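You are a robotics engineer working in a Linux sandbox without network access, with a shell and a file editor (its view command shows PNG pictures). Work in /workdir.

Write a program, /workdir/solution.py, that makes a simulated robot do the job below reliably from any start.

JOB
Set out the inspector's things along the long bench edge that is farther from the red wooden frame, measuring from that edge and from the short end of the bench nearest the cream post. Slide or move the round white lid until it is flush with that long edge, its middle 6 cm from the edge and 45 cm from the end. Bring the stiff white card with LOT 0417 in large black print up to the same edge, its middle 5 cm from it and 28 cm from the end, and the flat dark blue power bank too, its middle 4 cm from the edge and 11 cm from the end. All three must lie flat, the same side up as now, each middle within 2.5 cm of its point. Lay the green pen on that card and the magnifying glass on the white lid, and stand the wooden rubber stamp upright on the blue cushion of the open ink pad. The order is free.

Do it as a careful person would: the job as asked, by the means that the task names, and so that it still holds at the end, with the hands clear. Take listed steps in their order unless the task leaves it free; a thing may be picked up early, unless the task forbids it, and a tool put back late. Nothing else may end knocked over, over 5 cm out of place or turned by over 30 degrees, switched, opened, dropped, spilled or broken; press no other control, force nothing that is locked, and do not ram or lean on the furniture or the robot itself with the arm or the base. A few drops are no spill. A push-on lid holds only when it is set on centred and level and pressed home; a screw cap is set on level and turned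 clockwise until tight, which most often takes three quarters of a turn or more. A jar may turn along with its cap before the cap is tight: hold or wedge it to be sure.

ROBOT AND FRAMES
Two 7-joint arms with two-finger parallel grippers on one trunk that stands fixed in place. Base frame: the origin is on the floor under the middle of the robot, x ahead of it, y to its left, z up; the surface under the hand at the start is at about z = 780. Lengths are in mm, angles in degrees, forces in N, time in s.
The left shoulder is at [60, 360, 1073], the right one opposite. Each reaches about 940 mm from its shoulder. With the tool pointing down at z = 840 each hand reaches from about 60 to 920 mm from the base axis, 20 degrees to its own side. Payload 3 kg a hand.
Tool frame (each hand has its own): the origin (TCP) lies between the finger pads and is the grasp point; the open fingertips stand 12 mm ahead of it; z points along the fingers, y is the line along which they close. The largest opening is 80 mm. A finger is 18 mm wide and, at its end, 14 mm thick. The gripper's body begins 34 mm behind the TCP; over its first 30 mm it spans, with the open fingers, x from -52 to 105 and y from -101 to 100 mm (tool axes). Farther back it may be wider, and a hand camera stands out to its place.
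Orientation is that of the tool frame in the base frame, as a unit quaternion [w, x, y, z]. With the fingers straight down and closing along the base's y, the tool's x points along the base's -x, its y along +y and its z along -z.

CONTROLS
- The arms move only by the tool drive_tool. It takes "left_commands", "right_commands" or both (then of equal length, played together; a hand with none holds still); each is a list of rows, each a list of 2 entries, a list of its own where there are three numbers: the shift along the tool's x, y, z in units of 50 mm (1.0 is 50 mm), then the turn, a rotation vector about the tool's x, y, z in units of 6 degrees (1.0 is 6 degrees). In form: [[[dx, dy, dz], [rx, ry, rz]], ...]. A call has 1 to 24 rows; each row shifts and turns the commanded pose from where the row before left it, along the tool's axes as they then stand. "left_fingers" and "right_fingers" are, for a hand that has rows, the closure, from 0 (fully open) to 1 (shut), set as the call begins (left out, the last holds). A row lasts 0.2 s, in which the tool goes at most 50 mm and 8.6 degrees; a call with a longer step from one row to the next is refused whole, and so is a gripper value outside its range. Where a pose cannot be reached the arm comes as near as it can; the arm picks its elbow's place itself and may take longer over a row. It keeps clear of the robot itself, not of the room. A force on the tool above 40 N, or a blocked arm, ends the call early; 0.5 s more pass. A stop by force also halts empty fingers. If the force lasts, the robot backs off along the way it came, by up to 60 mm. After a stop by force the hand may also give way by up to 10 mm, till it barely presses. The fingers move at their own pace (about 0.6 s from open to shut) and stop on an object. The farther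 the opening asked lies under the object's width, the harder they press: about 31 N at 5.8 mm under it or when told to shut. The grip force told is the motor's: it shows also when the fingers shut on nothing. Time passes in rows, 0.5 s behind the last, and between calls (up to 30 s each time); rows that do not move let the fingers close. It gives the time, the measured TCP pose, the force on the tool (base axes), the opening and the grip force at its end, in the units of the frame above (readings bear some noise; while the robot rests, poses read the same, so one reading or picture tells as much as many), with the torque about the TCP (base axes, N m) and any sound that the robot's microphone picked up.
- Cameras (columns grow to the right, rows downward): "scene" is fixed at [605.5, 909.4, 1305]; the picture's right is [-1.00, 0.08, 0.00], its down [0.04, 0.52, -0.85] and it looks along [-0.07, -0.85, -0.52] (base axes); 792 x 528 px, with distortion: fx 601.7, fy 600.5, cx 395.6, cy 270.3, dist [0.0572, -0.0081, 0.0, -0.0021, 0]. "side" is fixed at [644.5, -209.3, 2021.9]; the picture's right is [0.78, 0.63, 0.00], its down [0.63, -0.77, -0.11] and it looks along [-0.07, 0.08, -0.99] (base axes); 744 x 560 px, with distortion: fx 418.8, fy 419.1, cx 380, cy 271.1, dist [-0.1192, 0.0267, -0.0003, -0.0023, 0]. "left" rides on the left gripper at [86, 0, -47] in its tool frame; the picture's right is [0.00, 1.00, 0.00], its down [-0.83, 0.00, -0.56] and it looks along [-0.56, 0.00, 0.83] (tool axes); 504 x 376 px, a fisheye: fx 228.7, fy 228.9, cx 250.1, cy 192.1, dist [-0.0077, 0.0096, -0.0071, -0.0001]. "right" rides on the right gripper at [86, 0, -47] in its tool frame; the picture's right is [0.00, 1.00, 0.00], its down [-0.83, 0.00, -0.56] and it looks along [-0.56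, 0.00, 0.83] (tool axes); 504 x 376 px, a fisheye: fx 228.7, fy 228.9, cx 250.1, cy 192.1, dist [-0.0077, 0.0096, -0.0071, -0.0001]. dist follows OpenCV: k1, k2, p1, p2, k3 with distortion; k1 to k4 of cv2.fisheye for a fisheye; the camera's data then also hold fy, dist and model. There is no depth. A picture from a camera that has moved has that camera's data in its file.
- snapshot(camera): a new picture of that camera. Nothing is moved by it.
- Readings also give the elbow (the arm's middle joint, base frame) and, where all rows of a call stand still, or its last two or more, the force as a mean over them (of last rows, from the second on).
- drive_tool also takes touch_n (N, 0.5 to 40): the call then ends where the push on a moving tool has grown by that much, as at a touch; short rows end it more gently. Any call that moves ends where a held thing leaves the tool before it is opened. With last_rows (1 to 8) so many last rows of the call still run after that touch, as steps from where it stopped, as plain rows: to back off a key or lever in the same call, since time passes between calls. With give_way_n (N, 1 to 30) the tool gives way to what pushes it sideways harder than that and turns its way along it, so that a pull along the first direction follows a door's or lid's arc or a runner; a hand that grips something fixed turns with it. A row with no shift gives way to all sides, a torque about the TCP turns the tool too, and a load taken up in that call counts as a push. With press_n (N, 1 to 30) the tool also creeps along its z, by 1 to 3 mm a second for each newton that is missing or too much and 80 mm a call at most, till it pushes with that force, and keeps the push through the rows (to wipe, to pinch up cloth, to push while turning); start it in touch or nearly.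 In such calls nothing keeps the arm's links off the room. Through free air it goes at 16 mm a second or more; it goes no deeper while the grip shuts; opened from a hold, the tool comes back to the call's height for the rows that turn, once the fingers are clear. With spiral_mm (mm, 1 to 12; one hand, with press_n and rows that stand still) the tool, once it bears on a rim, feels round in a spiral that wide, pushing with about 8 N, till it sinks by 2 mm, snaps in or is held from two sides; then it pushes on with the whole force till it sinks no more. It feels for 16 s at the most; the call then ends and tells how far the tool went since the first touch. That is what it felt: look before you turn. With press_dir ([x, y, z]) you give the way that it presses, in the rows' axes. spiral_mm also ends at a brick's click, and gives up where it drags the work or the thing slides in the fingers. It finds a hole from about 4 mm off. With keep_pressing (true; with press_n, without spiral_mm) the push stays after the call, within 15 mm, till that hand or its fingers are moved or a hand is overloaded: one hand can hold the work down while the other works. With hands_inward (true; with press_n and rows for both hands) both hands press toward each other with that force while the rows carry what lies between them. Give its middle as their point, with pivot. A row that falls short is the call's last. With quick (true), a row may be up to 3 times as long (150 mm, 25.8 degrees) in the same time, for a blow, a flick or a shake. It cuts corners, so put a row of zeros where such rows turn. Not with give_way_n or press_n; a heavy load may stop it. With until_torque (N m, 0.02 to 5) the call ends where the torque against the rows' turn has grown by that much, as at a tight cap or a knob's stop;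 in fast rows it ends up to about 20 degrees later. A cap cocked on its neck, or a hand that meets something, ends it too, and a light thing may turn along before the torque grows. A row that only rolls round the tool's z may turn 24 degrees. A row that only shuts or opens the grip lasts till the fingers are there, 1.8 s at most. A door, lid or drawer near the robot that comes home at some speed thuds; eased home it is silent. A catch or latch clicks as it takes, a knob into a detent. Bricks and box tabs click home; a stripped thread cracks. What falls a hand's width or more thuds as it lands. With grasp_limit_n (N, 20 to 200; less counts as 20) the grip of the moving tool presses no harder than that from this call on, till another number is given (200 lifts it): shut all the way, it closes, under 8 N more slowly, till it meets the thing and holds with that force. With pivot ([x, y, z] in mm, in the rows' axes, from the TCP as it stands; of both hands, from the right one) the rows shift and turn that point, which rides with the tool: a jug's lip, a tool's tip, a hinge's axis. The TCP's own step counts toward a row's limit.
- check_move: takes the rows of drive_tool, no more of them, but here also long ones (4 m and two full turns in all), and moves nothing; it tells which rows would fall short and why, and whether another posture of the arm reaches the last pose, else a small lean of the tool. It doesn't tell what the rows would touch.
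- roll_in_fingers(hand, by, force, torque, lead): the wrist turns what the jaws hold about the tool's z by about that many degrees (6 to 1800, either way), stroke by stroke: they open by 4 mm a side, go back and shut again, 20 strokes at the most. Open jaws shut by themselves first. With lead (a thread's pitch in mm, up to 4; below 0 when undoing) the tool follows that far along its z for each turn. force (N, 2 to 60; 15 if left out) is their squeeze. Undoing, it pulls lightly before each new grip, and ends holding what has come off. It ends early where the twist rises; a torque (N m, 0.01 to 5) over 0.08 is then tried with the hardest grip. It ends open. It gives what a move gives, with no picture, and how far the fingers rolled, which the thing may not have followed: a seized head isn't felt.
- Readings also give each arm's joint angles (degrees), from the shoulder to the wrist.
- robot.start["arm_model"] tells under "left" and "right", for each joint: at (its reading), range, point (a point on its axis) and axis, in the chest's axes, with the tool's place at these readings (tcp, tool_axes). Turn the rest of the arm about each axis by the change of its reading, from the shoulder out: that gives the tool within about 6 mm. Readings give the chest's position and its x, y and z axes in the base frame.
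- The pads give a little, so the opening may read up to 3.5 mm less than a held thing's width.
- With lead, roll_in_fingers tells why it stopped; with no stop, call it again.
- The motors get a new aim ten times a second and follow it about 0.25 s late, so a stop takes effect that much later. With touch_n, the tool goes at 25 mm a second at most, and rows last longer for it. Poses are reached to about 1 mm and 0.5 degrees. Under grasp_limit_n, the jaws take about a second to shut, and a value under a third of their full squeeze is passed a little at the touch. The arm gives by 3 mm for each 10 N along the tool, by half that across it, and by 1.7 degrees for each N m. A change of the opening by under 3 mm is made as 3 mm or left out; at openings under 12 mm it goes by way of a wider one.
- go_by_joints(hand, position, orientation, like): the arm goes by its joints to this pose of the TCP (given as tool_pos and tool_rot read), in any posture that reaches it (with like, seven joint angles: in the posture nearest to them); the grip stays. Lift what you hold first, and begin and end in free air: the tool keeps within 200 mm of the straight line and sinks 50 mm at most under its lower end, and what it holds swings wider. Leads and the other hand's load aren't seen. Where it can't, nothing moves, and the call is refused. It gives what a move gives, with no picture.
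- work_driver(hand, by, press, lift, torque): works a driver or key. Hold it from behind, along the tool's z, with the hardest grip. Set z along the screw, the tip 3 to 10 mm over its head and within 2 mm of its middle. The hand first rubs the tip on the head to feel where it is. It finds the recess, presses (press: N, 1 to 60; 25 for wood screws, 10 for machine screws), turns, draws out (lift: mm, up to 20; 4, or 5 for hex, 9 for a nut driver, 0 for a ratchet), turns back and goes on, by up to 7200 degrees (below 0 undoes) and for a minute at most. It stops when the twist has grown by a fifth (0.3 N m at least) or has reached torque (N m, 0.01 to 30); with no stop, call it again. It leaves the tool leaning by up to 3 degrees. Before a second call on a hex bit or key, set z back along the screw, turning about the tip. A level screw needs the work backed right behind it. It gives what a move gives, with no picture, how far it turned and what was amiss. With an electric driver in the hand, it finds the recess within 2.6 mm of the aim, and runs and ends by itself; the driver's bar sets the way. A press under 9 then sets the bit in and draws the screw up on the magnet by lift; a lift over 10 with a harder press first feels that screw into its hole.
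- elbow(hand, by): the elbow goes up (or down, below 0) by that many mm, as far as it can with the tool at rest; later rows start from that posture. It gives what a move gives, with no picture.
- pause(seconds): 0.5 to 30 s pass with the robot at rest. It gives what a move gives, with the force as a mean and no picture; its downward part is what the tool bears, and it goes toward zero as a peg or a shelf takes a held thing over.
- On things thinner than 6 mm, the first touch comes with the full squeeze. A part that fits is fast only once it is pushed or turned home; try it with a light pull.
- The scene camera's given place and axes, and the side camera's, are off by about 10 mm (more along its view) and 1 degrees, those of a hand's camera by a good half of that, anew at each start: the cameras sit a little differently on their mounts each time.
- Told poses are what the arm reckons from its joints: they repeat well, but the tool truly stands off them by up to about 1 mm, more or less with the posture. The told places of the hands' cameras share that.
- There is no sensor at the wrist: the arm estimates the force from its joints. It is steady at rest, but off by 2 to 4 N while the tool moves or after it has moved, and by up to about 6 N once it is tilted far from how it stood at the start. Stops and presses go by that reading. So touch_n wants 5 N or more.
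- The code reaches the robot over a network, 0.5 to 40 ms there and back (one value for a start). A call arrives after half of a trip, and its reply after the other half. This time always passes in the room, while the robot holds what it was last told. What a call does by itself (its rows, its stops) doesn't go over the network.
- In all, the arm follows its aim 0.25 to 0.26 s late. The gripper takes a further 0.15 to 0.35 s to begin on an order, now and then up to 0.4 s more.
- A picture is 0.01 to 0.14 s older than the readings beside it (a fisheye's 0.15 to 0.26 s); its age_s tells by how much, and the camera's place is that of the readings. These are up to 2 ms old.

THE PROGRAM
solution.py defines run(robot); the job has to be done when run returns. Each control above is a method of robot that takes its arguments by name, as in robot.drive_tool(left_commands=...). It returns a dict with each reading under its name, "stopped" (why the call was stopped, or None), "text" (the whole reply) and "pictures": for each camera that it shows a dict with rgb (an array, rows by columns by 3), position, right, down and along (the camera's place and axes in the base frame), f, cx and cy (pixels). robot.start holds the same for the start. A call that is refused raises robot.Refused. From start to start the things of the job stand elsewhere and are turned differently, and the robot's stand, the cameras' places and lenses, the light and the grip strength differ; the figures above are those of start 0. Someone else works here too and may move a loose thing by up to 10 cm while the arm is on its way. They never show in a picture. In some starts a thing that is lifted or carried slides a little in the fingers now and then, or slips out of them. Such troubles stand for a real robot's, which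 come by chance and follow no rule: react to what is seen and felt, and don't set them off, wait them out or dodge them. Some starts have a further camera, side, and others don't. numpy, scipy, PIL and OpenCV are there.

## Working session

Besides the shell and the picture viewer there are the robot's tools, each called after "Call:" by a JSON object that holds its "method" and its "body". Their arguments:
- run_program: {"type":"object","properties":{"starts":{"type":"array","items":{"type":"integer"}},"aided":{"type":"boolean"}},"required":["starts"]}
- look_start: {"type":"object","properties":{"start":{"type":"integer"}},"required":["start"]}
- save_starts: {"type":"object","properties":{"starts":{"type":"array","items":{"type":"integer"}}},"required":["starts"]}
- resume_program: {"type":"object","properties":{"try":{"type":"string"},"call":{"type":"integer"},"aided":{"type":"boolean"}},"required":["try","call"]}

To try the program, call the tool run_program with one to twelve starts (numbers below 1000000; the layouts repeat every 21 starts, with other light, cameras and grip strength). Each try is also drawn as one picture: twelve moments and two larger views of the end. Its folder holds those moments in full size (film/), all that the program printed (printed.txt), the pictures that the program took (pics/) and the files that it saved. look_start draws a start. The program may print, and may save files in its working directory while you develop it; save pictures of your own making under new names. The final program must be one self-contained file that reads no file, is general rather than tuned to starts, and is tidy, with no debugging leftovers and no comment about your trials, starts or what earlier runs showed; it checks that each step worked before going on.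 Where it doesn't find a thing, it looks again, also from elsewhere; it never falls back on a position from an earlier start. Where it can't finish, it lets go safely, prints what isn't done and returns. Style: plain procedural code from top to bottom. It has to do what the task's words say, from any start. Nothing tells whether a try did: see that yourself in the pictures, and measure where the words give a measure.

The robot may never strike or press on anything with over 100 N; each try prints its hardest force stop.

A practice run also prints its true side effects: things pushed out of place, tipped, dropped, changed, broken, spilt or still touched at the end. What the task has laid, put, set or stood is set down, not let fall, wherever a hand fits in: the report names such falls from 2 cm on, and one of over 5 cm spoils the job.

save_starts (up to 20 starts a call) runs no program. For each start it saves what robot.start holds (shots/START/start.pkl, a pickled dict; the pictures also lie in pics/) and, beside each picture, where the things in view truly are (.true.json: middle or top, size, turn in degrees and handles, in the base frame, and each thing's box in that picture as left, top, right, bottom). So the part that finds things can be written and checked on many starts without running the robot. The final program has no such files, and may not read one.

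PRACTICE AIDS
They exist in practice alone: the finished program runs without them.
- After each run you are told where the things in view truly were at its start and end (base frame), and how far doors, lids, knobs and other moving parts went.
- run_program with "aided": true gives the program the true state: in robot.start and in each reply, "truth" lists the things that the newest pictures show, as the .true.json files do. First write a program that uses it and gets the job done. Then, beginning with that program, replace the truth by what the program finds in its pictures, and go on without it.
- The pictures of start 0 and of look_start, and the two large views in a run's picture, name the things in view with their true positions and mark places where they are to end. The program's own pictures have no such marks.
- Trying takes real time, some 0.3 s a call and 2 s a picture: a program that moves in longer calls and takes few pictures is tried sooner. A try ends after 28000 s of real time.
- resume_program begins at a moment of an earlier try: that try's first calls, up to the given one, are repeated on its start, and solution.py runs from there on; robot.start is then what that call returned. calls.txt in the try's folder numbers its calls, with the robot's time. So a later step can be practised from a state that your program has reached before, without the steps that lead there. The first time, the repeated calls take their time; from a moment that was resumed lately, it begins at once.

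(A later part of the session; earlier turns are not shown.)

Call:
{"method": "run_program", "body": {"starts": [91,92,93,94,95,96,97,98,99,100,101,102], "aided": true}}

```text
start 91: the program ran to its end; ended at 369 s after 181 calls; force stops 1, the hardest at 40 N; side effects: none; picture: runs/025_start91/film.png
truly, at the start (base frame, mm): lid middle [550.0, 90.0, 785.0], turned 90.0 degrees; bare bench strip top [480.0, -120.0, 780.0], turned 90.0 degrees; inspection card middle [427.0, 337.0, 780.0], turned 90.0 degrees; power bank middle [574.0, 307.0, 787.0], turned 90.0 degrees; pen middle [402.0, -103.0, 785.0], turned -139.0 degrees; magnifying glass middle [435.0, -369.0, 789.0], turned -124.0 degrees; rubber stamp middle [565.0, -235.0, 819.0], turned -79.0 degrees; ink pad top [537.0, -21.0, 794.0], turned 177.0 degrees; ink pad middle [535.0, -57.0, 788.0], turned 177.0 degrees; green-slip bag middle [685.0, -53.0, 895.0], turned 90.0 degrees; steel bowl middle [730.0, -260.0, 809.0], turned 90.0 degrees; rejected pin middle [716.0, -260.0, 788.0], turned 84.0 degrees; blue-slip bag middle [685.0, 111.0, 910.0], turned 90.0 degrees; rejected pin middle [730.0, -258.0, 788.0], turned -85.0 degrees; rejected pin middle [744.0, -263.0, 788.0], turned 98.0 degrees; black desk fan plug middle [844.0, 255.0, 915.0], turned 90.0 degrees
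truly, at the end (base frame, mm): lid middle [412.0, 52.0, 785.0], turned 91.0 degrees; bare bench strip top [480.0, -120.0, 780.0], turned 90.0 degrees; inspection card middle [400.0, 219.0, 780.0], turned 90.0 degrees; power bank middle [388.0, 388.0, 787.0], turned 89.0 degrees; pen middle [397.0, 219.0, 786.0], turned -89.0 degrees; magnifying glass middle [412.0, 59.0, 798.0], turned -105.0 degrees; rubber stamp middle [535.0, -24.0, 833.0], turned -3.0 degrees; ink pad top [537.0, -21.0, 794.0], turned 177.0 degrees; stud bag middle [467.0, -897.0, 880.0], turned 90.0 degrees; collar bag middle [667.0, -699.0, 815.0], turned 90.0 degrees; blue rag middle [679.0, -721.0, 813.0], its own corners [[742.0, -817.0, 783.0], [767.0, -658.0, 781.0], [630.0, -631.0, 796.0], [592.0, -778.0, 782.0]], 68% lying open
truly, parts that move: fan rotor turns from 0 (shut) to 360 (open) degrees: -0 at the start, -0 to -0 on the way, -0 at the end
All six things are set out.
calls 181 time 369.0 tries [0, 6, 4, 2, 2, 0, 2, 2] searches 0

start 92: the program ran to its end; ended at 346 s after 165 calls; force stops 0; side effects: none; picture: runs/025_start92/film.png
truly, at the start (base frame, mm): lid middle [600.0, 140.0, 785.0], turned 90.0 degrees; bare bench strip top [530.0, -70.0, 780.0], turned 90.0 degrees; inspection card middle [474.0, 415.0, 780.0], turned 90.0 degrees; power bank middle [618.0, 319.0, 787.0], turned 90.0 degrees; pen middle [455.0, -174.0, 785.0], turned 165.0 degrees; magnifying glass middle [592.0, -349.0, 789.0], turned -123.0 degrees; rubber stamp middle [610.0, -166.0, 819.0], turned -174.0 degrees; ink pad top [636.0, -10.0, 794.0], turned 90.0 degrees; ink pad middle [600.0, -10.0, 788.0], turned 90.0 degrees; green-slip bag middle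 [735.0, -3.0, 895.0], turned 90.0 degrees; blue-slip bag middle [735.0, 161.0, 910.0], turned 90.0 degrees; steel bowl middle [780.0, -210.0, 809.0], turned 90.0 degrees; rejected pin middle [766.0, -210.0, 788.0], turned 84.0 degrees; rejected pin middle [780.0, -208.0, 788.0], turned -85.0 degrees; rejected pin middle [794.0, -213.0, 788.0], turned 98.0 degrees
truly, at the end (base frame, mm): lid middle [465.0, 101.0, 785.0], turned 93.0 degrees; bare bench strip top [530.0, -70.0, 780.0], turned 90.0 degrees; inspection card middle [450.0, 267.0, 780.0], turned 91.0 degrees; power bank middle [441.0, 449.0, 787.0], turned 90.0 degrees; pen middle [452.0, 270.0, 786.0], turned 91.0 degrees; magnifying glass middle [468.0, 108.0, 798.0], turned -120.0 degrees; rubber stamp middle [632.0, -17.0, 833.0], turned -94.0 degrees; ink pad top [636.0, -10.0, 794.0], turned 90.0 degrees; stud bag middle [517.0, -847.0, 880.0], turned 90.0 degrees
truly, parts that move: fan rotor turns from 0 (shut) to 360 (open) degrees: -0 at the start, -0 to -0 on the way, -0 at the end
All six things are set out.
calls 165 time 345.8 tries [0, 4, 4, 2, 2, 0, 2, 2] searches 0

start 93: the program ran to its end; ended at 378 s after 183 calls; force stops 0; side effects: none; picture: runs/025_start93/film.png
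truly, at the start (base frame, mm): lid middle [550.0, 90.0, 785.0], turned 90.0 degrees; bare bench strip top [480.0, -120.0, 780.0], turned 90.0 degrees; inspection card middle [424.0, 320.0, 780.0], turned 90.0 degrees; power bank middle [607.0, 310.0, 787.0], turned 90.0 degrees; pen middle [390.0, -130.0, 785.0], turned 90.0 degrees; magnifying glass middle [435.0, -508.0, 789.0], turned -51.0 degrees; rubber stamp middle [581.0, -333.0, 819.0], turned 26.0 degrees; ink pad top [507.0, -118.0, 794.0], turned -5.0 degrees; ink pad middle [510.0, -82.0, 788.0], turned -5.0 degrees; green-slip bag middle [685.0, -52.0, 895.0], turned 90.0 degrees; blue-slip bag middle [685.0, 112.0, 910.0], turned 90.0 degrees; steel bowl middle [730.0, -260.0, 809.0], turned 90.0 degrees; rejected pin middle [716.0, -260.0, 788.0], turned 84.0 degrees; rejected pin middle [730.0, -258.0, 788.0], turned -85.0 degrees; rejected pin middle [744.0, -263.0, 788.0], turned 98.0 degrees; black desk fan plug middle [844.0, 255.0, 915.0], turned 90.0 degrees
truly, at the end (base frame, mm): lid middle [414.0, 50.0, 785.0], turned 93.0 degrees; bare bench strip top [480.0, -120.0, 780.0], turned 90.0 degrees; inspection card middle [401.0, 218.0, 780.0], turned 90.0 degrees; power bank middle [390.0, 388.0, 787.0], turned 90.0 degrees; pen middle [404.0, 219.0, 786.0], turned 89.0 degrees; magnifying glass middle [410.0, 43.0, 798.0], turned 60.0 degrees; rubber stamp middle [507.0, -117.0, 833.0], turned -1.0 degrees; ink pad top [507.0, -118.0, 794.0], turned -5.0 degrees; stud bag middle [468.0, -897.0, 880.0], turned 90.0 degrees; collar bag middle [667.0, -698.0, 815.0], turned 90.0 degrees; blue rag middle [679.0, -720.0, 813.0], its own corners [[742.0, -817.0, 783.0], [767.0, -657.0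, 781.0], [630.0, -631.0, 796.0], [592.0, -777.0, 782.0]], 68% lying open
truly, parts that move: fan rotor turns from 0 (shut) to 360 (open) degrees: -0 at the start, -0 to -0 on the way, -0 at the end
All six things are set out.
calls 183 time 378.5 tries [0, 6, 4, 2, 2, 0, 2, 2] searches 0

start 94: the program ran to its end; ended at 419 s after 202 calls; force stops 0; side effects: none; picture: runs/025_start94/film.png
truly, at the start (base frame, mm): lid middle [550.0, 40.0, 785.0], turned 90.0 degrees; bare bench strip top [480.0, -170.0, 780.0], turned 90.0 degrees; inspection card middle [431.0, 376.0, 780.0], turned 90.0 degrees; power bank middle [564.0, 389.0, 787.0], turned 90.0 degrees; pen middle [418.0, -203.0, 785.0], turned 8.0 degrees; magnifying glass middle [551.0, -474.0, 789.0], turned -162.0 degrees; rubber stamp middle [604.0, -238.0, 819.0], turned 116.0 degrees; ink pad top [586.0, -110.0, 794.0], turned 90.0 degrees; green-slip bag middle [685.0, -102.0, 895.0], turned 90.0 degrees; ink pad middle [550.0, -110.0, 788.0], turned 90.0 degrees; steel bowl middle [730.0, -310.0, 809.0], turned 90.0 degrees; rejected pin middle [716.0, -310.0, 788.0], turned 84.0 degrees; rejected pin middle [730.0, -308.0, 788.0], turned -85.0 degrees; blue-slip bag middle [685.0, 62.0, 910.0], turned 90.0 degrees; rejected pin middle [744.0, -313.0, 788.0], turned 98.0 degrees; black desk fan plug middle [844.0, 205.0, 915.0], turned 90.0 degrees
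truly, at the end (base frame, mm): lid middle [414.0, -2.0, 785.0], turned 90.0 degrees; bare bench strip top [480.0, -170.0, 780.0], turned 90.0 degrees; inspection card middle [401.0, 168.0, 780.0], turned 91.0 degrees; power bank middle [390.0, 340.0, 787.0], turned 90.0 degrees; pen middle [401.0, 167.0, 786.0], turned 91.0 degrees; magnifying glass middle [416.0, 5.0, 798.0], turned -120.0 degrees; rubber stamp middle [583.0, -111.0, 833.0], turned 90.0 degrees; ink pad top [586.0, -110.0, 794.0], turned 90.0 degrees; stud bag middle [468.0, -947.0, 880.0], turned 90.0 degrees; collar bag middle [667.0, -748.0, 815.0], turned 90.0 degrees
All six things are set out.
calls 202 time 419.3 tries [0, 7, 5, 2, 2, 0, 2, 2] searches 0

start 95: the program crashed; ended at 279 s after 133 calls; force stops 0; side effects: done bag was pushed out of place; done bag is still touched; picture: runs/025_start95/film.png
truly, at the start (base frame, mm): lid middle [550.0, 90.0, 785.0], turned 90.0 degrees; bare bench strip top [480.0, -120.0, 780.0], turned 90.0 degrees; inspection card middle [408.0, 389.0, 780.0], turned 90.0 degrees; power bank middle [540.0, 429.0, 787.0], turned 90.0 degrees; pen middle [363.0, -121.0, 785.0], turned -89.0 degrees; magnifying glass middle [466.0, -241.0, 789.0], turned -92.0 degrees; rubber stamp middle [615.0, -347.0, 819.0], turned -81.0 degrees; ink pad top [490.0, -42.0, 794.0], turned -94.0 degrees; green-slip bag middle [673.0, -52.0, 892.0]; steel bowl middle [730.0, -260.0, 809.0], turned 90.0 degrees; rejected pin middle [716.0, -260.0, 788.0], turned 84.0 degrees; rejected pin middle [730.0, -258.0, 788.0], turned -85.0 degrees; ink pad middle [526.0, -45.0, 788.0], turned -94.0 degrees; rejected pin middle [744.0, -263.0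, 788.0], turned 98.0 degrees; blue-slip bag middle [685.0, 111.0, 910.0], turned 90.0 degrees; black phone middle [951.0, -84.0, 811.0], turned 29.0 degrees
truly, at the end (base frame, mm): lid middle [412.0, 49.0, 785.0], turned 92.0 degrees; bare bench strip top [480.0, -120.0, 780.0], turned 90.0 degrees; inspection card middle [400.0, 215.0, 780.0], turned 91.0 degrees; power bank middle [391.0, 388.0, 787.0], turned 90.0 degrees; pen middle [400.0, 217.0, 786.0], turned -89.0 degrees; magnifying glass middle [431.0, -345.0, 789.0], turned -99.0 degrees; rubber stamp middle [615.0, -347.0, 819.0], turned -81.0 degrees; ink pad top [550.0, -34.0, 794.0], turned -70.0 degrees; green-slip bag middle [345.0, -529.0, 899.0]; stud bag middle [467.0, -897.0, 880.0], turned 90.0 degrees; collar bag middle [667.0, -699.0, 815.0], turned 90.0 degrees; blue rag middle [679.0, -721.0, 813.0], its own corners [[742.0, -817.0, 783.0], [767.0, -658.0, 781.0], [630.0, -631.0, 796.0], [592.0, -778.0, 782.0]], 68% lying open
The robot refused a move: row 1 steps farther than a row can; nothing moved
Traceback (most recent call last):
  File "solution.py", line 1224, in run
    try: _run(px)
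         ~~~~^^^^
  File "solution.py", line 1160, in run
    withdraw(robot)
    ~~~~~~~~^^^^^^^
  File "solution.py", line 1144, in withdraw
    park(robot, hand)
    ~~~~^^^^^^^^^^^^^
  File "solution.py", line 961, in park
    travel(robot, hand, PARKED[hand])
    ~~~~~~^^^^^^^^^^^^^^^^^^^^^^^^^^^
  File "solution.py", line 954, in travel
    drive(robot, hand, route[1:], rest=2, **options)
    ~~~~~^^^^^^^^^^^^^^^^^^^^^^^^^^^^^^^^^^^^^^^^^^^
  File "solution.py", line 925, in drive
    state["readings"] = robot.drive_tool(**{f"{hand}_commands": rows[first:first + 24]}, **options)
                        ~~~~~~~~~~~~~~~~^^^^^^^^^^^^^^^^^^^^^^^^^^^^^^^^^^^^^^^^^^^^^^^^^^^^^^^^^^^
  File "solution.py", line 1175, in f
    s.n+=1; r=getattr(s.r,k)(**a)
              ~~~~~~~~~~~~~~^^^^^
Refused: row 1 steps farther than a row can; nothing moved

start 96: the program ran to its end; ended at 338 s after 163 calls; force stops 0; side effects: none; picture: runs/025_start96/film.png
truly, at the start (base frame, mm): lid middle [600.0, 140.0, 785.0], turned 90.0 degrees; bare bench strip top [530.0, -70.0, 780.0], turned 90.0 degrees; inspection card middle [480.0, 402.0, 780.0], turned 90.0 degrees; power bank middle [641.0, 378.0, 787.0], turned 90.0 degrees; pen middle [440.0, -80.0, 785.0], turned 90.0 degrees; magnifying glass middle [534.0, -397.0, 789.0], turned 43.0 degrees; rubber stamp middle [590.0, -123.0, 819.0], turned 25.0 degrees; ink pad top [617.0, -5.0, 794.0], turned 101.0 degrees; blue-slip bag middle [735.0, 162.0, 910.0], turned 90.0 degrees; ink pad middle [581.0, -12.0, 788.0], turned 101.0 degrees; green-slip bag middle [735.0, -2.0, 895.0], turned 90.0 degrees; steel bowl middle [780.0, -210.0, 809.0], turned 90.0 degrees; rejected pin middle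 [766.0, -210.0, 788.0], turned 84.0 degrees; rejected pin middle [780.0, -208.0, 788.0], turned -85.0 degrees; rejected pin middle [794.0, -213.0, 788.0], turned 98.0 degrees; black desk fan plug middle [894.0, 305.0, 915.0], turned 90.0 degrees
truly, at the end (base frame, mm): lid middle [463.0, 99.0, 785.0], turned 90.0 degrees; bare bench strip top [530.0, -70.0, 780.0], turned 90.0 degrees; inspection card middle [453.0, 266.0, 780.0], turned 91.0 degrees; power bank middle [440.0, 436.0, 787.0], turned 90.0 degrees; pen middle [453.0, 268.0, 786.0], turned 91.0 degrees; magnifying glass middle [456.0, 90.0, 798.0], turned 60.0 degrees; rubber stamp middle [615.0, -4.0, 833.0], turned -79.0 degrees; ink pad top [617.0, -5.0, 794.0], turned 101.0 degrees; stud bag middle [518.0, -847.0, 880.0], turned 90.0 degrees
truly, parts that move: fan rotor turns from 0 (shut) to 360 (open) degrees: -0 at the start, -0 to -0 on the way, -0 at the end
All six things are set out.
calls 163 time 337.6 tries [0, 4, 4, 2, 2, 0, 2, 2] searches 0

start 97: the program ran to its end; ended at 346 s after 172 calls; force stops 0; side effects: none; picture: runs/025_start97/film.png
truly, at the start (base frame, mm): lid middle [550.0, 90.0, 785.0], turned 90.0 degrees; bare bench strip top [480.0, -120.0, 780.0], turned 90.0 degrees; inspection card middle [421.0, 315.0, 780.0], turned 90.0 degrees; power bank middle [574.0, 254.0, 787.0], turned 90.0 degrees; pen middle [408.0, -111.0, 785.0], turned 77.0 degrees; magnifying glass middle [432.0, -342.0, 789.0], turned 3.0 degrees; rubber stamp middle [568.0, -356.0, 819.0], turned -107.0 degrees; ink pad top [567.0, -106.0, 794.0], turned -176.0 degrees; ink pad middle [569.0, -142.0, 788.0], turned -176.0 degrees; blue-slip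 bag middle [685.0, 111.0, 910.0], turned 90.0 degrees; green-slip bag middle [685.0, -53.0, 895.0], turned 90.0 degrees; black desk fan plug middle [844.0, 255.0, 915.0], turned 90.0 degrees; steel bowl middle [730.0, -260.0, 809.0], turned 90.0 degrees; rejected pin middle [716.0, -260.0, 788.0], turned 84.0 degrees; rejected pin middle [730.0, -258.0, 788.0], turned -85.0 degrees; rejected pin middle [744.0, -263.0, 788.0], turned 98.0 degrees
truly, at the end (base frame, mm): lid middle [413.0, 50.0, 785.0], turned 91.0 degrees; bare bench strip top [480.0, -120.0, 780.0], turned 90.0 degrees; inspection card middle [402.0, 220.0, 780.0], turned 90.0 degrees; power bank middle [391.0, 389.0, 787.0], turned 89.0 degrees; pen middle [403.0, 222.0, 786.0], turned 90.0 degrees; magnifying glass middle [409.0, 45.0, 798.0], turned 59.0 degrees; rubber stamp middle [565.0, -104.0, 833.0], turned 178.0 degrees; ink pad top [567.0, -106.0, 794.0], turned -177.0 degrees; stud bag middle [467.0, -897.0, 880.0], turned 90.0 degrees; collar bag middle [667.0, -699.0, 815.0], turned 90.0 degrees; blue rag middle [679.0, -721.0, 813.0], its own corners [[742.0, -817.0, 783.0], [767.0, -658.0, 781.0], [630.0, -631.0, 796.0], [592.0, -778.0, 782.0]], 68% lying open
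truly, parts that move: fan rotor turns from 0 (shut) to 360 (open) degrees: -0 at the start, -0 to -0 on the way, -0 at the end
All six things are set out.
calls 172 time 345.7 tries [0, 5, 4, 2, 2, 0, 2, 2] searches 0

start 98: the program ran to its end; ended at 354 s after 171 calls; force stops 0; side effects: none; picture: runs/025_start98/film.png
truly, at the start (base frame, mm): lid middle [550.0, 90.0, 785.0], turned 90.0 degrees; bare bench strip top [480.0, -120.0, 780.0], turned 90.0 degrees; inspection card middle [432.0, 288.0, 780.0], turned 90.0 degrees; power bank middle [602.0, 365.0, 787.0], turned 90.0 degrees; pen middle [359.0, -223.0, 785.0], turned -90.0 degrees; magnifying glass middle [439.0, -364.0, 789.0], turned -82.0 degrees; rubber stamp middle [578.0, -248.0, 819.0], turned 109.0 degrees; ink pad top [484.0, -93.0, 794.0], turned -117.0 degrees; green-slip bag middle [673.0, -52.0, 892.0]; steel bowl middle [730.0, -260.0, 809.0], turned 90.0 degrees; rejected pin middle [716.0, -260.0, 788.0], turned 84.0 degrees; rejected pin middle [730.0, -258.0, 788.0], turned -85.0 degrees; rejected pin middle [744.0, -263.0, 788.0], turned 98.0 degrees; blue-slip bag middle [685.0, 112.0, 910.0], turned 90.0 degrees; ink pad middle [516.0, -110.0, 788.0], turned -117.0 degrees; large pin bag middle [775.0, -458.0, 910.0], turned 90.0 degrees
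truly, at the end (base frame, mm): lid middle [412.0, 51.0, 785.0], turned 90.0 degrees; bare bench strip top [480.0, -120.0, 780.0], turned 90.0 degrees; inspection card middle [401.0, 220.0, 780.0], turned 90.0 degrees; power bank middle [389.0, 389.0, 787.0], turned 90.0 degrees; pen middle [400.0, 223.0, 786.0], turned -90.0 degrees; magnifying glass middle [408.0, 57.0, 798.0], turned -60.0 degrees; rubber stamp middle [483.0, -94.0, 833.0], turned 67.0 degrees; ink pad top [484.0, -93.0, 794.0], turned -117.0 degrees; stud bag middle [468.0, -897.0, 880.0], turned 90.0 degrees; collar bag middle [667.0, -698.0, 815.0], turned 90.0 degrees; blue rag middle [679.0, -720.0, 813.0], its own corners [[742.0, -817.0, 783.0], [767.0, -657.0, 781.0], [630.0, -631.0, 796.0], [592.0, -777.0, 782.0]], 68% lying open
truly, parts that move: fan rotor turns from 0 (shut) to 360 (open) degrees: -0 at the start, -0 to -0 on the way, -0 at the end
All six things are set out.
calls 171 time 354.2 tries [0, 5, 4, 2, 2, 0, 2, 2] searches 0

start 99: the program ran to its end; ended at 377 s after 181 calls; force stops 0; side effects: none; picture: runs/025_start99/film.png
truly, at the start (base frame, mm): lid middle [750.0, 90.0, 785.0], turned 90.0 degrees; bare bench strip top [680.0, -120.0, 780.0], turned 90.0 degrees; inspection card middle [660.0, 348.0, 780.0], turned 90.0 degrees; power bank middle [788.0, 382.0, 787.0], turned 90.0 degrees; pen middle [601.0, -142.0, 785.0], turned -126.0 degrees; magnifying glass middle [636.0, -359.0, 789.0], turned -78.0 degrees; rubber stamp middle [799.0, -297.0, 819.0], turned -175.0 degrees; ink pad top [758.0, -139.0, 794.0], turned 25.0 degrees; ink pad middle [743.0, -106.0, 788.0], turned 25.0 degrees; blue-slip bag middle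 [885.0, 112.0, 910.0], turned 90.0 degrees; green-slip bag middle [885.0, -52.0, 895.0], turned 90.0 degrees; steel bowl middle [930.0, -260.0, 809.0], turned 90.0 degrees; rejected pin middle [916.0, -260.0, 788.0], turned 84.0 degrees; rejected pin middle [930.0, -258.0, 788.0], turned -85.0 degrees; rejected pin middle [944.0, -263.0, 788.0], turned 98.0 degrees
truly, at the end (base frame, mm): lid middle [614.0, 50.0, 785.0], turned 89.0 degrees; bare bench strip top [680.0, -120.0, 780.0], turned 90.0 degrees; inspection card middle [601.0, 217.0, 780.0], turned 91.0 degrees; power bank middle [590.0, 399.0, 787.0], turned 90.0 degrees; pen middle [600.0, 221.0, 786.0], turned -89.0 degrees; magnifying glass middle [610.0, 55.0, 798.0], turned -59.0 degrees; rubber stamp middle [757.0, -140.0, 833.0], turned -156.0 degrees; ink pad top [758.0, -139.0, 794.0], turned 25.0 degrees
truly, parts that move: fan rotor turns from 0 (shut) to 360 (open) degrees: -0 at the start, -0 to -0 on the way, -0 at the end
All six things are set out.
calls 181 time 376.7 tries [0, 6, 4, 2, 2, 0, 2, 2] searches 0

start 100: the program ran to its end; ended at 441 s after 210 calls; force stops 0; side effects: none; picture: runs/025_start100/film.png
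truly, at the start (base frame, mm): lid middle [600.0, 90.0, 785.0], turned 90.0 degrees; bare bench strip top [530.0, -120.0, 780.0], turned 90.0 degrees; inspection card middle [661.0, 356.0, 780.0], turned 90.0 degrees; power bank middle [525.0, 405.0, 787.0], turned 90.0 degrees; pen middle [501.0, -173.0, 785.0], turned -12.0 degrees; magnifying glass middle [530.0, -529.0, 789.0], turned 138.0 degrees; rubber stamp middle [494.0, -289.0, 819.0], turned 39.0 degrees; ink pad top [636.0, -60.0, 794.0], turned 90.0 degrees; blue-slip bag middle [735.0, 111.0, 910.0], turned 90.0 degrees; ink pad middle [600.0, -60.0, 788.0], turned 90.0 degrees; green-slip bag middle [735.0, -53.0, 895.0], turned 90.0 degrees; black desk fan plug middle [894.0, 255.0, 915.0], turned 90.0 degrees; steel bowl middle [780.0, -260.0, 809.0], turned 90.0 degrees; rejected pin middle [766.0, -260.0, 788.0], turned 84.0 degrees; rejected pin middle [794.0, -263.0, 788.0], turned 98.0 degrees; black desk fan cord middle [925.0, 253.0, 813.0]
truly, at the end (base frame, mm): lid middle [462.0, 50.0, 785.0], turned 89.0 degrees; bare bench strip top [530.0, -120.0, 780.0], turned 90.0 degrees; inspection card middle [450.0, 218.0, 780.0], turned 91.0 degrees; power bank middle [441.0, 387.0, 787.0], turned 90.0 degrees; pen middle [451.0, 224.0, 785.0], turned -89.0 degrees; magnifying glass middle [464.0, 42.0, 798.0], turned 105.0 degrees; rubber stamp middle [632.0, -61.0, 833.0], turned 91.0 degrees; ink pad top [636.0, -60.0, 794.0], turned 90.0 degrees; stud bag middle [517.0, -897.0, 880.0], turned 90.0 degrees
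truly, parts that move: fan rotor turns from 0 (shut) to 360 (open) degrees: -0 at the start, -0 to -0 on the way, -0 at the end
All six things are set out.
calls 210 time 441.1 tries [0, 5, 6, 3, 2, 0, 4, 2] searches 0

start 101: the program ran to its end; ended at 340 s after 167 calls; force stops 0; side effects: none; picture: runs/025_start101/film.png
truly, at the start (base frame, mm): lid middle [550.0, 90.0, 785.0], turned 90.0 degrees; bare bench strip top [480.0, -120.0, 780.0], turned 90.0 degrees; inspection card middle [398.0, 294.0, 780.0], turned 90.0 degrees; power bank middle [542.0, 333.0, 787.0], turned 90.0 degrees; pen middle [390.0, -130.0, 785.0], turned 90.0 degrees; magnifying glass middle [525.0, -318.0, 789.0], turned 7.0 degrees; rubber stamp middle [609.0, -212.0, 819.0], turned -55.0 degrees; ink pad top [586.0, -60.0, 794.0], turned 90.0 degrees; green-slip bag middle [685.0, -53.0, 895.0], turned 90.0 degrees; steel bowl middle [730.0, -260.0, 809.0], turned 90.0 degrees; rejected pin middle [716.0, -260.0, 788.0], turned 84.0 degrees; rejected pin middle [730.0, -258.0, 788.0], turned -85.0 degrees; rejected pin middle [744.0, -263.0, 788.0], turned 98.0 degrees; ink pad middle [550.0, -60.0, 788.0], turned 90.0 degrees; blue-slip bag middle [685.0, 111.0, 910.0], turned 90.0 degrees; large pin bag middle [774.0, -459.0, 910.0], turned 90.0 degrees
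truly, at the end (base frame, mm): lid middle [413.0, 48.0, 785.0], turned 91.0 degrees; bare bench strip top [480.0, -120.0, 780.0], turned 90.0 degrees; inspection card middle [401.0, 219.0, 780.0], turned 91.0 degrees; power bank middle [390.0, 388.0, 787.0], turned 90.0 degrees; pen middle [403.0, 220.0, 786.0], turned 91.0 degrees; magnifying glass middle [409.0, 42.0, 798.0], turned 59.0 degrees; rubber stamp middle [576.0, -60.0, 833.0], turned -91.0 degrees; ink pad top [586.0, -60.0, 794.0], turned 90.0 degrees; stud bag middle [467.0, -897.0, 880.0], turned 90.0 degrees; collar bag middle [667.0, -699.0, 815.0], turned 90.0 degrees; blue rag middle [679.0, -721.0, 813.0], its own corners [[742.0, -817.0, 783.0], [767.0, -658.0, 781.0], [630.0, -631.0, 796.0], [592.0, -778.0, 782.0]], 68% lying open
All six things are set out.
calls 167 time 339.5 tries [0, 4, 5, 2, 2, 0, 2, 2] searches 0

start 102: the program ran to its end; ended at 398 s after 188 calls; force stops 0; side effects: none; picture: runs/025_start102/film.png
truly, at the start (base frame, mm): lid middle [550.0, 90.0, 785.0], turned 90.0 degrees; bare bench strip top [480.0, -120.0, 780.0], turned 90.0 degrees; inspection card middle [407.0, 376.0, 780.0], turned 90.0 degrees; power bank middle [556.0, 233.0, 787.0], turned 90.0 degrees; pen middle [417.0, -160.0, 785.0], turned -158.0 degrees; magnifying glass middle [530.0, -302.0, 789.0], turned -174.0 degrees; rubber stamp middle [420.0, -59.0, 819.0], turned 170.0 degrees; ink pad top [586.0, -60.0, 794.0], turned 90.0 degrees; green-slip bag middle [685.0, -53.0, 895.0], turned 90.0 degrees; ink pad middle [550.0, -60.0, 788.0], turned 90.0 degrees; steel bowl middle [730.0, -260.0, 809.0], turned 90.0 degrees; rejected pin middle [716.0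, -260.0, 788.0], turned 84.0 degrees; rejected pin middle [730.0, -258.0, 788.0], turned -85.0 degrees; blue-slip bag middle [685.0, 111.0, 910.0], turned 90.0 degrees; rejected pin middle [744.0, -263.0, 788.0], turned 98.0 degrees; black desk fan plug middle [844.0, 255.0, 915.0], turned 90.0 degrees
truly, at the end (base frame, mm): lid middle [413.0, 49.0, 785.0], turned 91.0 degrees; bare bench strip top [480.0, -120.0, 780.0], turned 90.0 degrees; inspection card middle [402.0, 218.0, 780.0], turned 91.0 degrees; power bank middle [391.0, 400.0, 787.0], turned 90.0 degrees; pen middle [402.0, 219.0, 786.0], turned -89.0 degrees; magnifying glass middle [419.0, 55.0, 798.0], turned -135.0 degrees; rubber stamp middle [581.0, -60.0, 833.0], turned -91.0 degrees; ink pad top [586.0, -60.0, 794.0], turned 90.0 degrees; stud bag middle [467.0, -897.0, 880.0], turned 90.0 degrees; collar bag middle [667.0, -699.0, 815.0], turned 90.0 degrees; blue rag middle [679.0, -721.0, 813.0], its own corners [[742.0, -817.0, 783.0], [767.0, -658.0, 781.0], [630.0, -631.0, 796.0], [592.0, -778.0, 782.0]], 68% lying open
truly, parts that move: fan rotor turns from 0 (shut) to 360 (open) degrees: -0 at the start, -0 to -0 on the way, -0 at the end
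All six things are set out.
calls 188 time 397.7 tries [0, 6, 4, 2, 2, 0, 2, 3] searches 0
```

```bash
cd /workdir && python3 ev.py 025 | tail -40; cat runs/025_start95/dev.txt | tail -80
```

```text
91 OK   369.0   [0, 6, 4, 2, 2, 0, 2, 2]   | 51:lid: stopped in row 11 (left hand): the force on the tool passed its limit at 40 N (the readin 168:stamp:early
92 OK   345.8   [0, 4, 4, 2, 2, 0, 2, 2]   | 
93 OK   378.5   [0, 6, 4, 2, 2, 0, 2, 2]   | 
94 OK   419.3   [0, 7, 5, 2, 2, 0, 2, 2]   | 
95 ne 53, in _answer     raise Refused(got["refused"]) Refused: row 1 steps farther than a row can; nothing moved | :CLUTTER green-slip bag :CLUTTER green-slip bag :CLUTTER green-slip bag :CLUTTER green-slip bag :CLUTTER green-slip bag :CLUTTER green-slip bag :CLUTTER green-slip bag :CLUTTER green-slip bag :CLUTTER green-slip bag :CLUTTER green-slip bag lid:CLUTTER green-slip bag lid:CLUTTER green-slip bag lid:CLUTTER green-slip bag lid:CLUTTER green-slip bag lid:CLUTTER green-slip bag lid:CLUTTER green-slip bag card:CLUTTER green-slip bag card:CLUTTER green-slip bag power:CLUTTER green-slip bag miss:magnifie
96 OK   337.6   [0, 4, 4, 2, 2, 0, 2, 2]   | 
97 OK   345.7   [0, 5, 4, 2, 2, 0, 2, 2]   | 
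98 OK   354.2   [0, 5, 4, 2, 2, 0, 2, 2]   | 
99 OK   376.7   [0, 6, 4, 2, 2, 0, 2, 2]   | 
100 OK   441.1   [0, 5, 6, 3, 2, 0, 4, 2]   | look#12 err power bank 15 157:magnifier:SLIP TILT magnifier 12.0 TILT magnifier 12.0 moved lid 0mm 0deg moved lid 0mm 1deg
101 OK   339.5   [0, 4, 5, 2, 2, 0, 2, 2]   | 
102 OK   397.7   [0, 6, 4, 2, 2, 0, 2, 3]   | 118:pen:SLIP
      TRUE card [407. 293. 780.  91.   0.] -> [406. 269. 780.  91.   0.]
    75 t179 l n10  [402.  278.1 792.3] F [ 0.9  7.  11.7] gap 0.0 q7 8.3  
    76 t181 l n8  [402.  277.6 902.8] F [ 1.2  1.7 -1.9] gap 0.0 q7 16.3  
    77 t182 l n3  [402.7 312.3 904.2] F [ 2.3 -0.2  1.2] gap 0.0 q7 11.9  
  look#11 card [ 55.2 231.3] z0 y91 e[-1.4  1.2]
PLAN card left m15.0 c0.1 from [ 57.1 214.3] [12.8 -0.   0. ] to [ 50.4 276.1] [12.8 -0.   0. ] spot [ 51.6 265.3] 91  0.5s
    79 t184 l n3 {'left_fingers': 1.0} [406.8 286.2 905.1] F [ 0.1 -1.   0.9] gap 0.0 q7 15.1  
    80 t188 l n5 {'touch_n': 9} [406.9 286.8 812.9] F [ 0.5 -0.3 -1. ] gap 0.0 q7 9.4  
  close#12 card True score 0.90 shift 1.5 true 1.8
    82 t190 l n6 {'touch_n': 9} [405.8 285.4 800.5] F [ 0.6 -0.4 -0.1] gap 0.0 q7 8.1  
      CLUTTER green-slip bag [ 346. -531.  909.    0.] -> [ 346. -530.  904.    0.]
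    83 t193 l n10 {'touch_n': 5} [406.9 285.9 792.5] F [ 0.2 -0.8 -0.7] gap 0.0 q7 7.1 TOUCH 
      TRUE card [406. 268. 780.  91.   0.] -> [401. 223. 780.  91.   0.]
    84 t198 l n24  [399.5 233.4 792.3] F [2.3 4.4 8.1] gap 0.0 q7 16.3  
      TRUE card [401. 223. 780.  91.   0.] -> [401. 215. 780.  91.   0.]
    85 t199 l n3  [398.7 225.4 792.2] F [2.6 2.8 9.6] gap 0.0 q7 17.6  
    86 t201 l n8  [399.1 224.8 902.7] F [ 2.2 -0.1 -0.2] gap 0.0 q7 24.0  
    87 t202 l n3  [400.9 234.9 904.3] F [ 1.9 -0.7 -0.1] gap 0.0 q7 22.1  
  look#13 card [ 49.3 284. ] z0 y91 e[-1.1  1.5]
PLAN power bank left m15.0 c2.6 from [189.8  71. ] [ 15. -90.   0.] to [ 40. 110.] [ 15.  -89.8   0. ] spot [ 40. 110.] 90 ('route', [], 45) 0.2s
    89 t207 l n16 {'left_fingers': 0.0} [538.6 430.1 905. ] F [ 0.3 -0.2 -0.1] gap 80.0 q7 -101.6  
  look#14 power bank [190.5  68.4] z0 y91 e[-0.6  3.5]
PLAN power bank left m15.0 c1.2 from [190.5  68.4] [ 15.  -89.4   0. ] to [ 40. 110.] [ 15.  -89.8   0. ] spot [ 40. 110.] 90 ('route', [], 45) 0.2s
    91 t208 l n3 {'left_fingers': 0.0} [539.9 432.2 905.2] F [ 0.6 -0.4 -1.8] gap 80.0 q7 -101.6  
    92 t212 l n4 {'touch_n': 9} [538.8 433.1 828. ] F [ 0.5 -0.7 -0.6] gap 80.0 q7 -109.6  
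  close#15 power bank True score 0.82 shift 2.9 true 3.6
    94 t214 l n1 {'touch_n': 9} [539.6 431.6 818.3] F [-0.3  0.2  1.4] gap 80.0 q7 -111.9  
    95 t216 l n7 {'touch_n': 9} [540.  433.1 803. ] F [ 1.1  0.6 -0.9] gap 80.0 q7 -113.6  
    96 t217 l n7 {'touch_n': 5} [538.5 431.6 795. ] F [ 0.6  0.2 -1.2] gap 80.0 q7 -113.8  
    97 t220 l n3 {'left_fingers': 1.0} [538.8 431.2 794.9] F [ 0.9  1.1 -1.1] gap 67.8 q7 -113.6  
      TRUE power bank [540. 429. 787.  90.   0.] -> [540. 430. 817.  90.   0.]
    98 t221 l n4  [538.8 432.7 824.5] F [ 1.   1.5 -3. ] gap 67.8 q7 -110.8  
      TRUE power bank [540. 430. 817.  90.   0.] -> [391. 388. 818.  90.   0.]
    99 t223 l n9  [389.9 390.6 825.9] F [ 1.   0.1 -3. ] gap 67.8 q7 -95.2  
      TRUE power bank [391. 388. 818.  90.   0.] -> [390. 389. 812.  90.   0.]
    100 t224 l n2 {'touch_n': 9} [388.7 391.  819.1] F [ 0.5 -0.2 -3. ] gap 67.8 q7 -96.0  
    101 t225 l n1 {'touch_n': 9} [388.2 389.6 819. ] F [ 1.4 -0.8 -1.8] gap 67.8 q7 -98.9  
      TRUE power bank [389. 388. 811.  89.   1.] -> [390. 389. 795.  90.   0.]
    102 t227 l n7 {'touch_n': 9} [389.5 391.  802.4] F [ 1.2  0.7 -1.4] gap 67.8 q7 -105.6  
      TRUE power bank [390. 389. 795.  90.   0.] -> [391. 388. 788.  90.   0.]
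      CLUTTER green-slip bag [ 346. -530.  904.    0.] -> [ 346. -530.  901.    0.]
    103 t229 l n11 {'touch_n': 5} [389.7 390.1 795.5] F [ 0.4 -0.4 -2.2] gap 67.8 q7 -108.6 TOUCH 
    104 t230 l n3 {'left_fingers': 0.0} [389.2 389.9 795.3] F [ 1.  -1.  -0.5] gap 79.8 q7 -110.4  
    105 t233 l n8  [388.6 389.8 905.2] F [ 0.3  0.9 -0.4] gap 79.8 q7 -83.1  
    106 t234 l n3  [390.5 390.3 905. ] F [0.5 1.7 0. ] gap 79.8 q7 -83.4  
  look#16 power bank [ 41.4 110.2] z0 y90 e[-0.6  2.3]
PLAN card left m15.0 c0.6 from [ 49.1 285.4] [ 12.8 -90.    0. ] to [ 50.1 279.4] [ 12.8 -90.    0. ] spot [ 49.9 280.7] 91  0.0s
    108 t236 l n7 {'left_fingers': 1.0} [398.9 214.9 904.3] F [ 0.6 -0.3 -0.2] gap 0.0 q7 -63.1  
  look#17 card [ 50.6 282.9] z0 y91 e[0.1 2.6]
PLAN pen left m13.8 c2.4 from [ 13.6 625.5] [ 14.  -89.4   0. ] to [ 50.6 282.9] [ 14.8 -88.6   0. ] spot [ 50.6 282.9] 271 ('route', [[65.0, 626.0], [65.0, 283.0]], 44) 0.7s
    110 t240 l n11 {'left_fingers': 0.55} [ 364.1 -125.5  904.8] F [ 1.4  0.1 -0.6] gap 36.0 q7 -30.3  
  look#18 pen [ 14.7 621.3] z0 y271 e[2.3 0.1]
PLAN pen left m14.1 c2.1 from [ 14.7 621.3] [ 14.  -89.5   0. ] to [ 50.6 282.9] [ 14.8 -88.6   0. ] spot [ 50.6 282.9] 271 ('route', [[65.0, 621.0], [65.0, 283.0]], 44) 0.5s
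    112 t241 l n3 {'left_fingers': 0.55} [ 366.  -120.9  904.9] F [ 0.7 -0.3 -0.4] gap 36.0 q7 -30.7  
    113 t245 l n5 {'touch_n': 9} [ 365.5 -120.7  823.6] F [ 0.4 -1.2 -0.1] gap 36.0 q7 -28.7  
  close#19 pen True score 0.81 shift 4.9 true 2.3
    115 t246 l n1 {'touch_n': 9} [ 364.9 -120.5  818.3] F [ 0.7  0.1 -0.5] gap 36.0 q7 -29.4  
    116 t248 l n7 {'touch_n': 9} [ 365.7 -121.3  800.5] F [ 0.3 -0.7  0.7] gap 36.0 q7 -29.1  
    117 t250 l n6 {'touch_n': 5} [ 364.8 -120.5  793.7] F [ 1.1 -0.4  0.2] gap 36.0 q7 -29.0  
      TRUE pen [ 363. -121.  785.  -89.    0.] -> [ 363. -121.  785.  -90.    2.]
    118 t251 l n3 {'left_fingers': 1.0} [ 364.7 -120.6  793.6] F [0.8 0.  0.7] gap 8.9 q7 -28.4  
      TRUE pen [ 363. -121.  785.  -90.    2.] -> [ 364. -121.  816.  -90.    1.]
    119 t253 l n4  [ 365.2 -121.2  824.1] F [ 1.7  0.8 -0.1] gap 8.9 q7 -29.2  
      TRUE pen [ 364. -121.  816.  -90.    1.] -> [400. 218. 813. -89.   1.]
    120 t258 l n23  [401.1 217.7 822. ] F [-0.3 -1.   0.2] gap 8.9 q7 -67.5  
      TRUE pen [400. 218. 813. -89.   1.] -> [399. 218. 810. -89.   1.]
    121 t259 l n2 {'touch_n': 9} [399.8 217.7 818.5] F [ 0.  -1.4  0.2] gap 8.9 q7 -67.5  
  close#20 card True score 0.91 shift 1.3 true 2.6
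      TRUE pen [399. 218. 810. -89.   1.] -> [399. 218. 793. -89.   2.]
    123 t262 l n7 {'touch_n': 9} [399.6 217.6 802.2] F [ 0.3  0.6 -0.1] gap 8.9 q7 -66.4  
      TRUE pen [399. 218. 793. -89.   2.] -> [400. 217. 786. -89.   1.]
    124 t264 l n12 {'touch_n': 5} [400.5 216.8 794.8] F [-0.5  0.2  0.1] gap 8.9 q7 -67.0 TOUCH 
    125 t265 l n3 {'left_fingers': 0.55} [400.  217.1 794.6] F [-0.7  0.6 -0.2] gap 35.9 q7 -67.0  
    126 t267 l n8  [399.6 217.4 904.9] F [ 0.5  0.2 -0.1] gap 35.9 q7 -65.3  
    127 t268 l n3  [401.  217.  904.8] F [-0.3  0.6  0.2] gap 35.9 q7 -65.8  
  look#21 card [ 50.6 283.1] z0 y91 e[0.2 2.4]; pen [ 51.  284.3] z1 y270 e[ 0.5 -0.8]
PLAN magnifier left m17.7 c1.3 from [114.7 733.5] [ 14.  -92.2   0. ] to [ 65.6 434.4] [  23.5 -104.8    0. ] spot [ 63.5 442.2] 255 ('route', [], 44) 0.6s
    129 t273 l n14 {'left_fingers': 0.44999999999999996} [ 464.5 -233.   903.7] F [ 0.5 -0.2 -1.2] gap 43.9 q7 -32.3  
  look#22 magnifier MISSING
    131 t279 l n23  [ 331.1  580.  1051.9] F [ 1.2  0.1 -0.7] gap 43.9 q7 -22.5  
```

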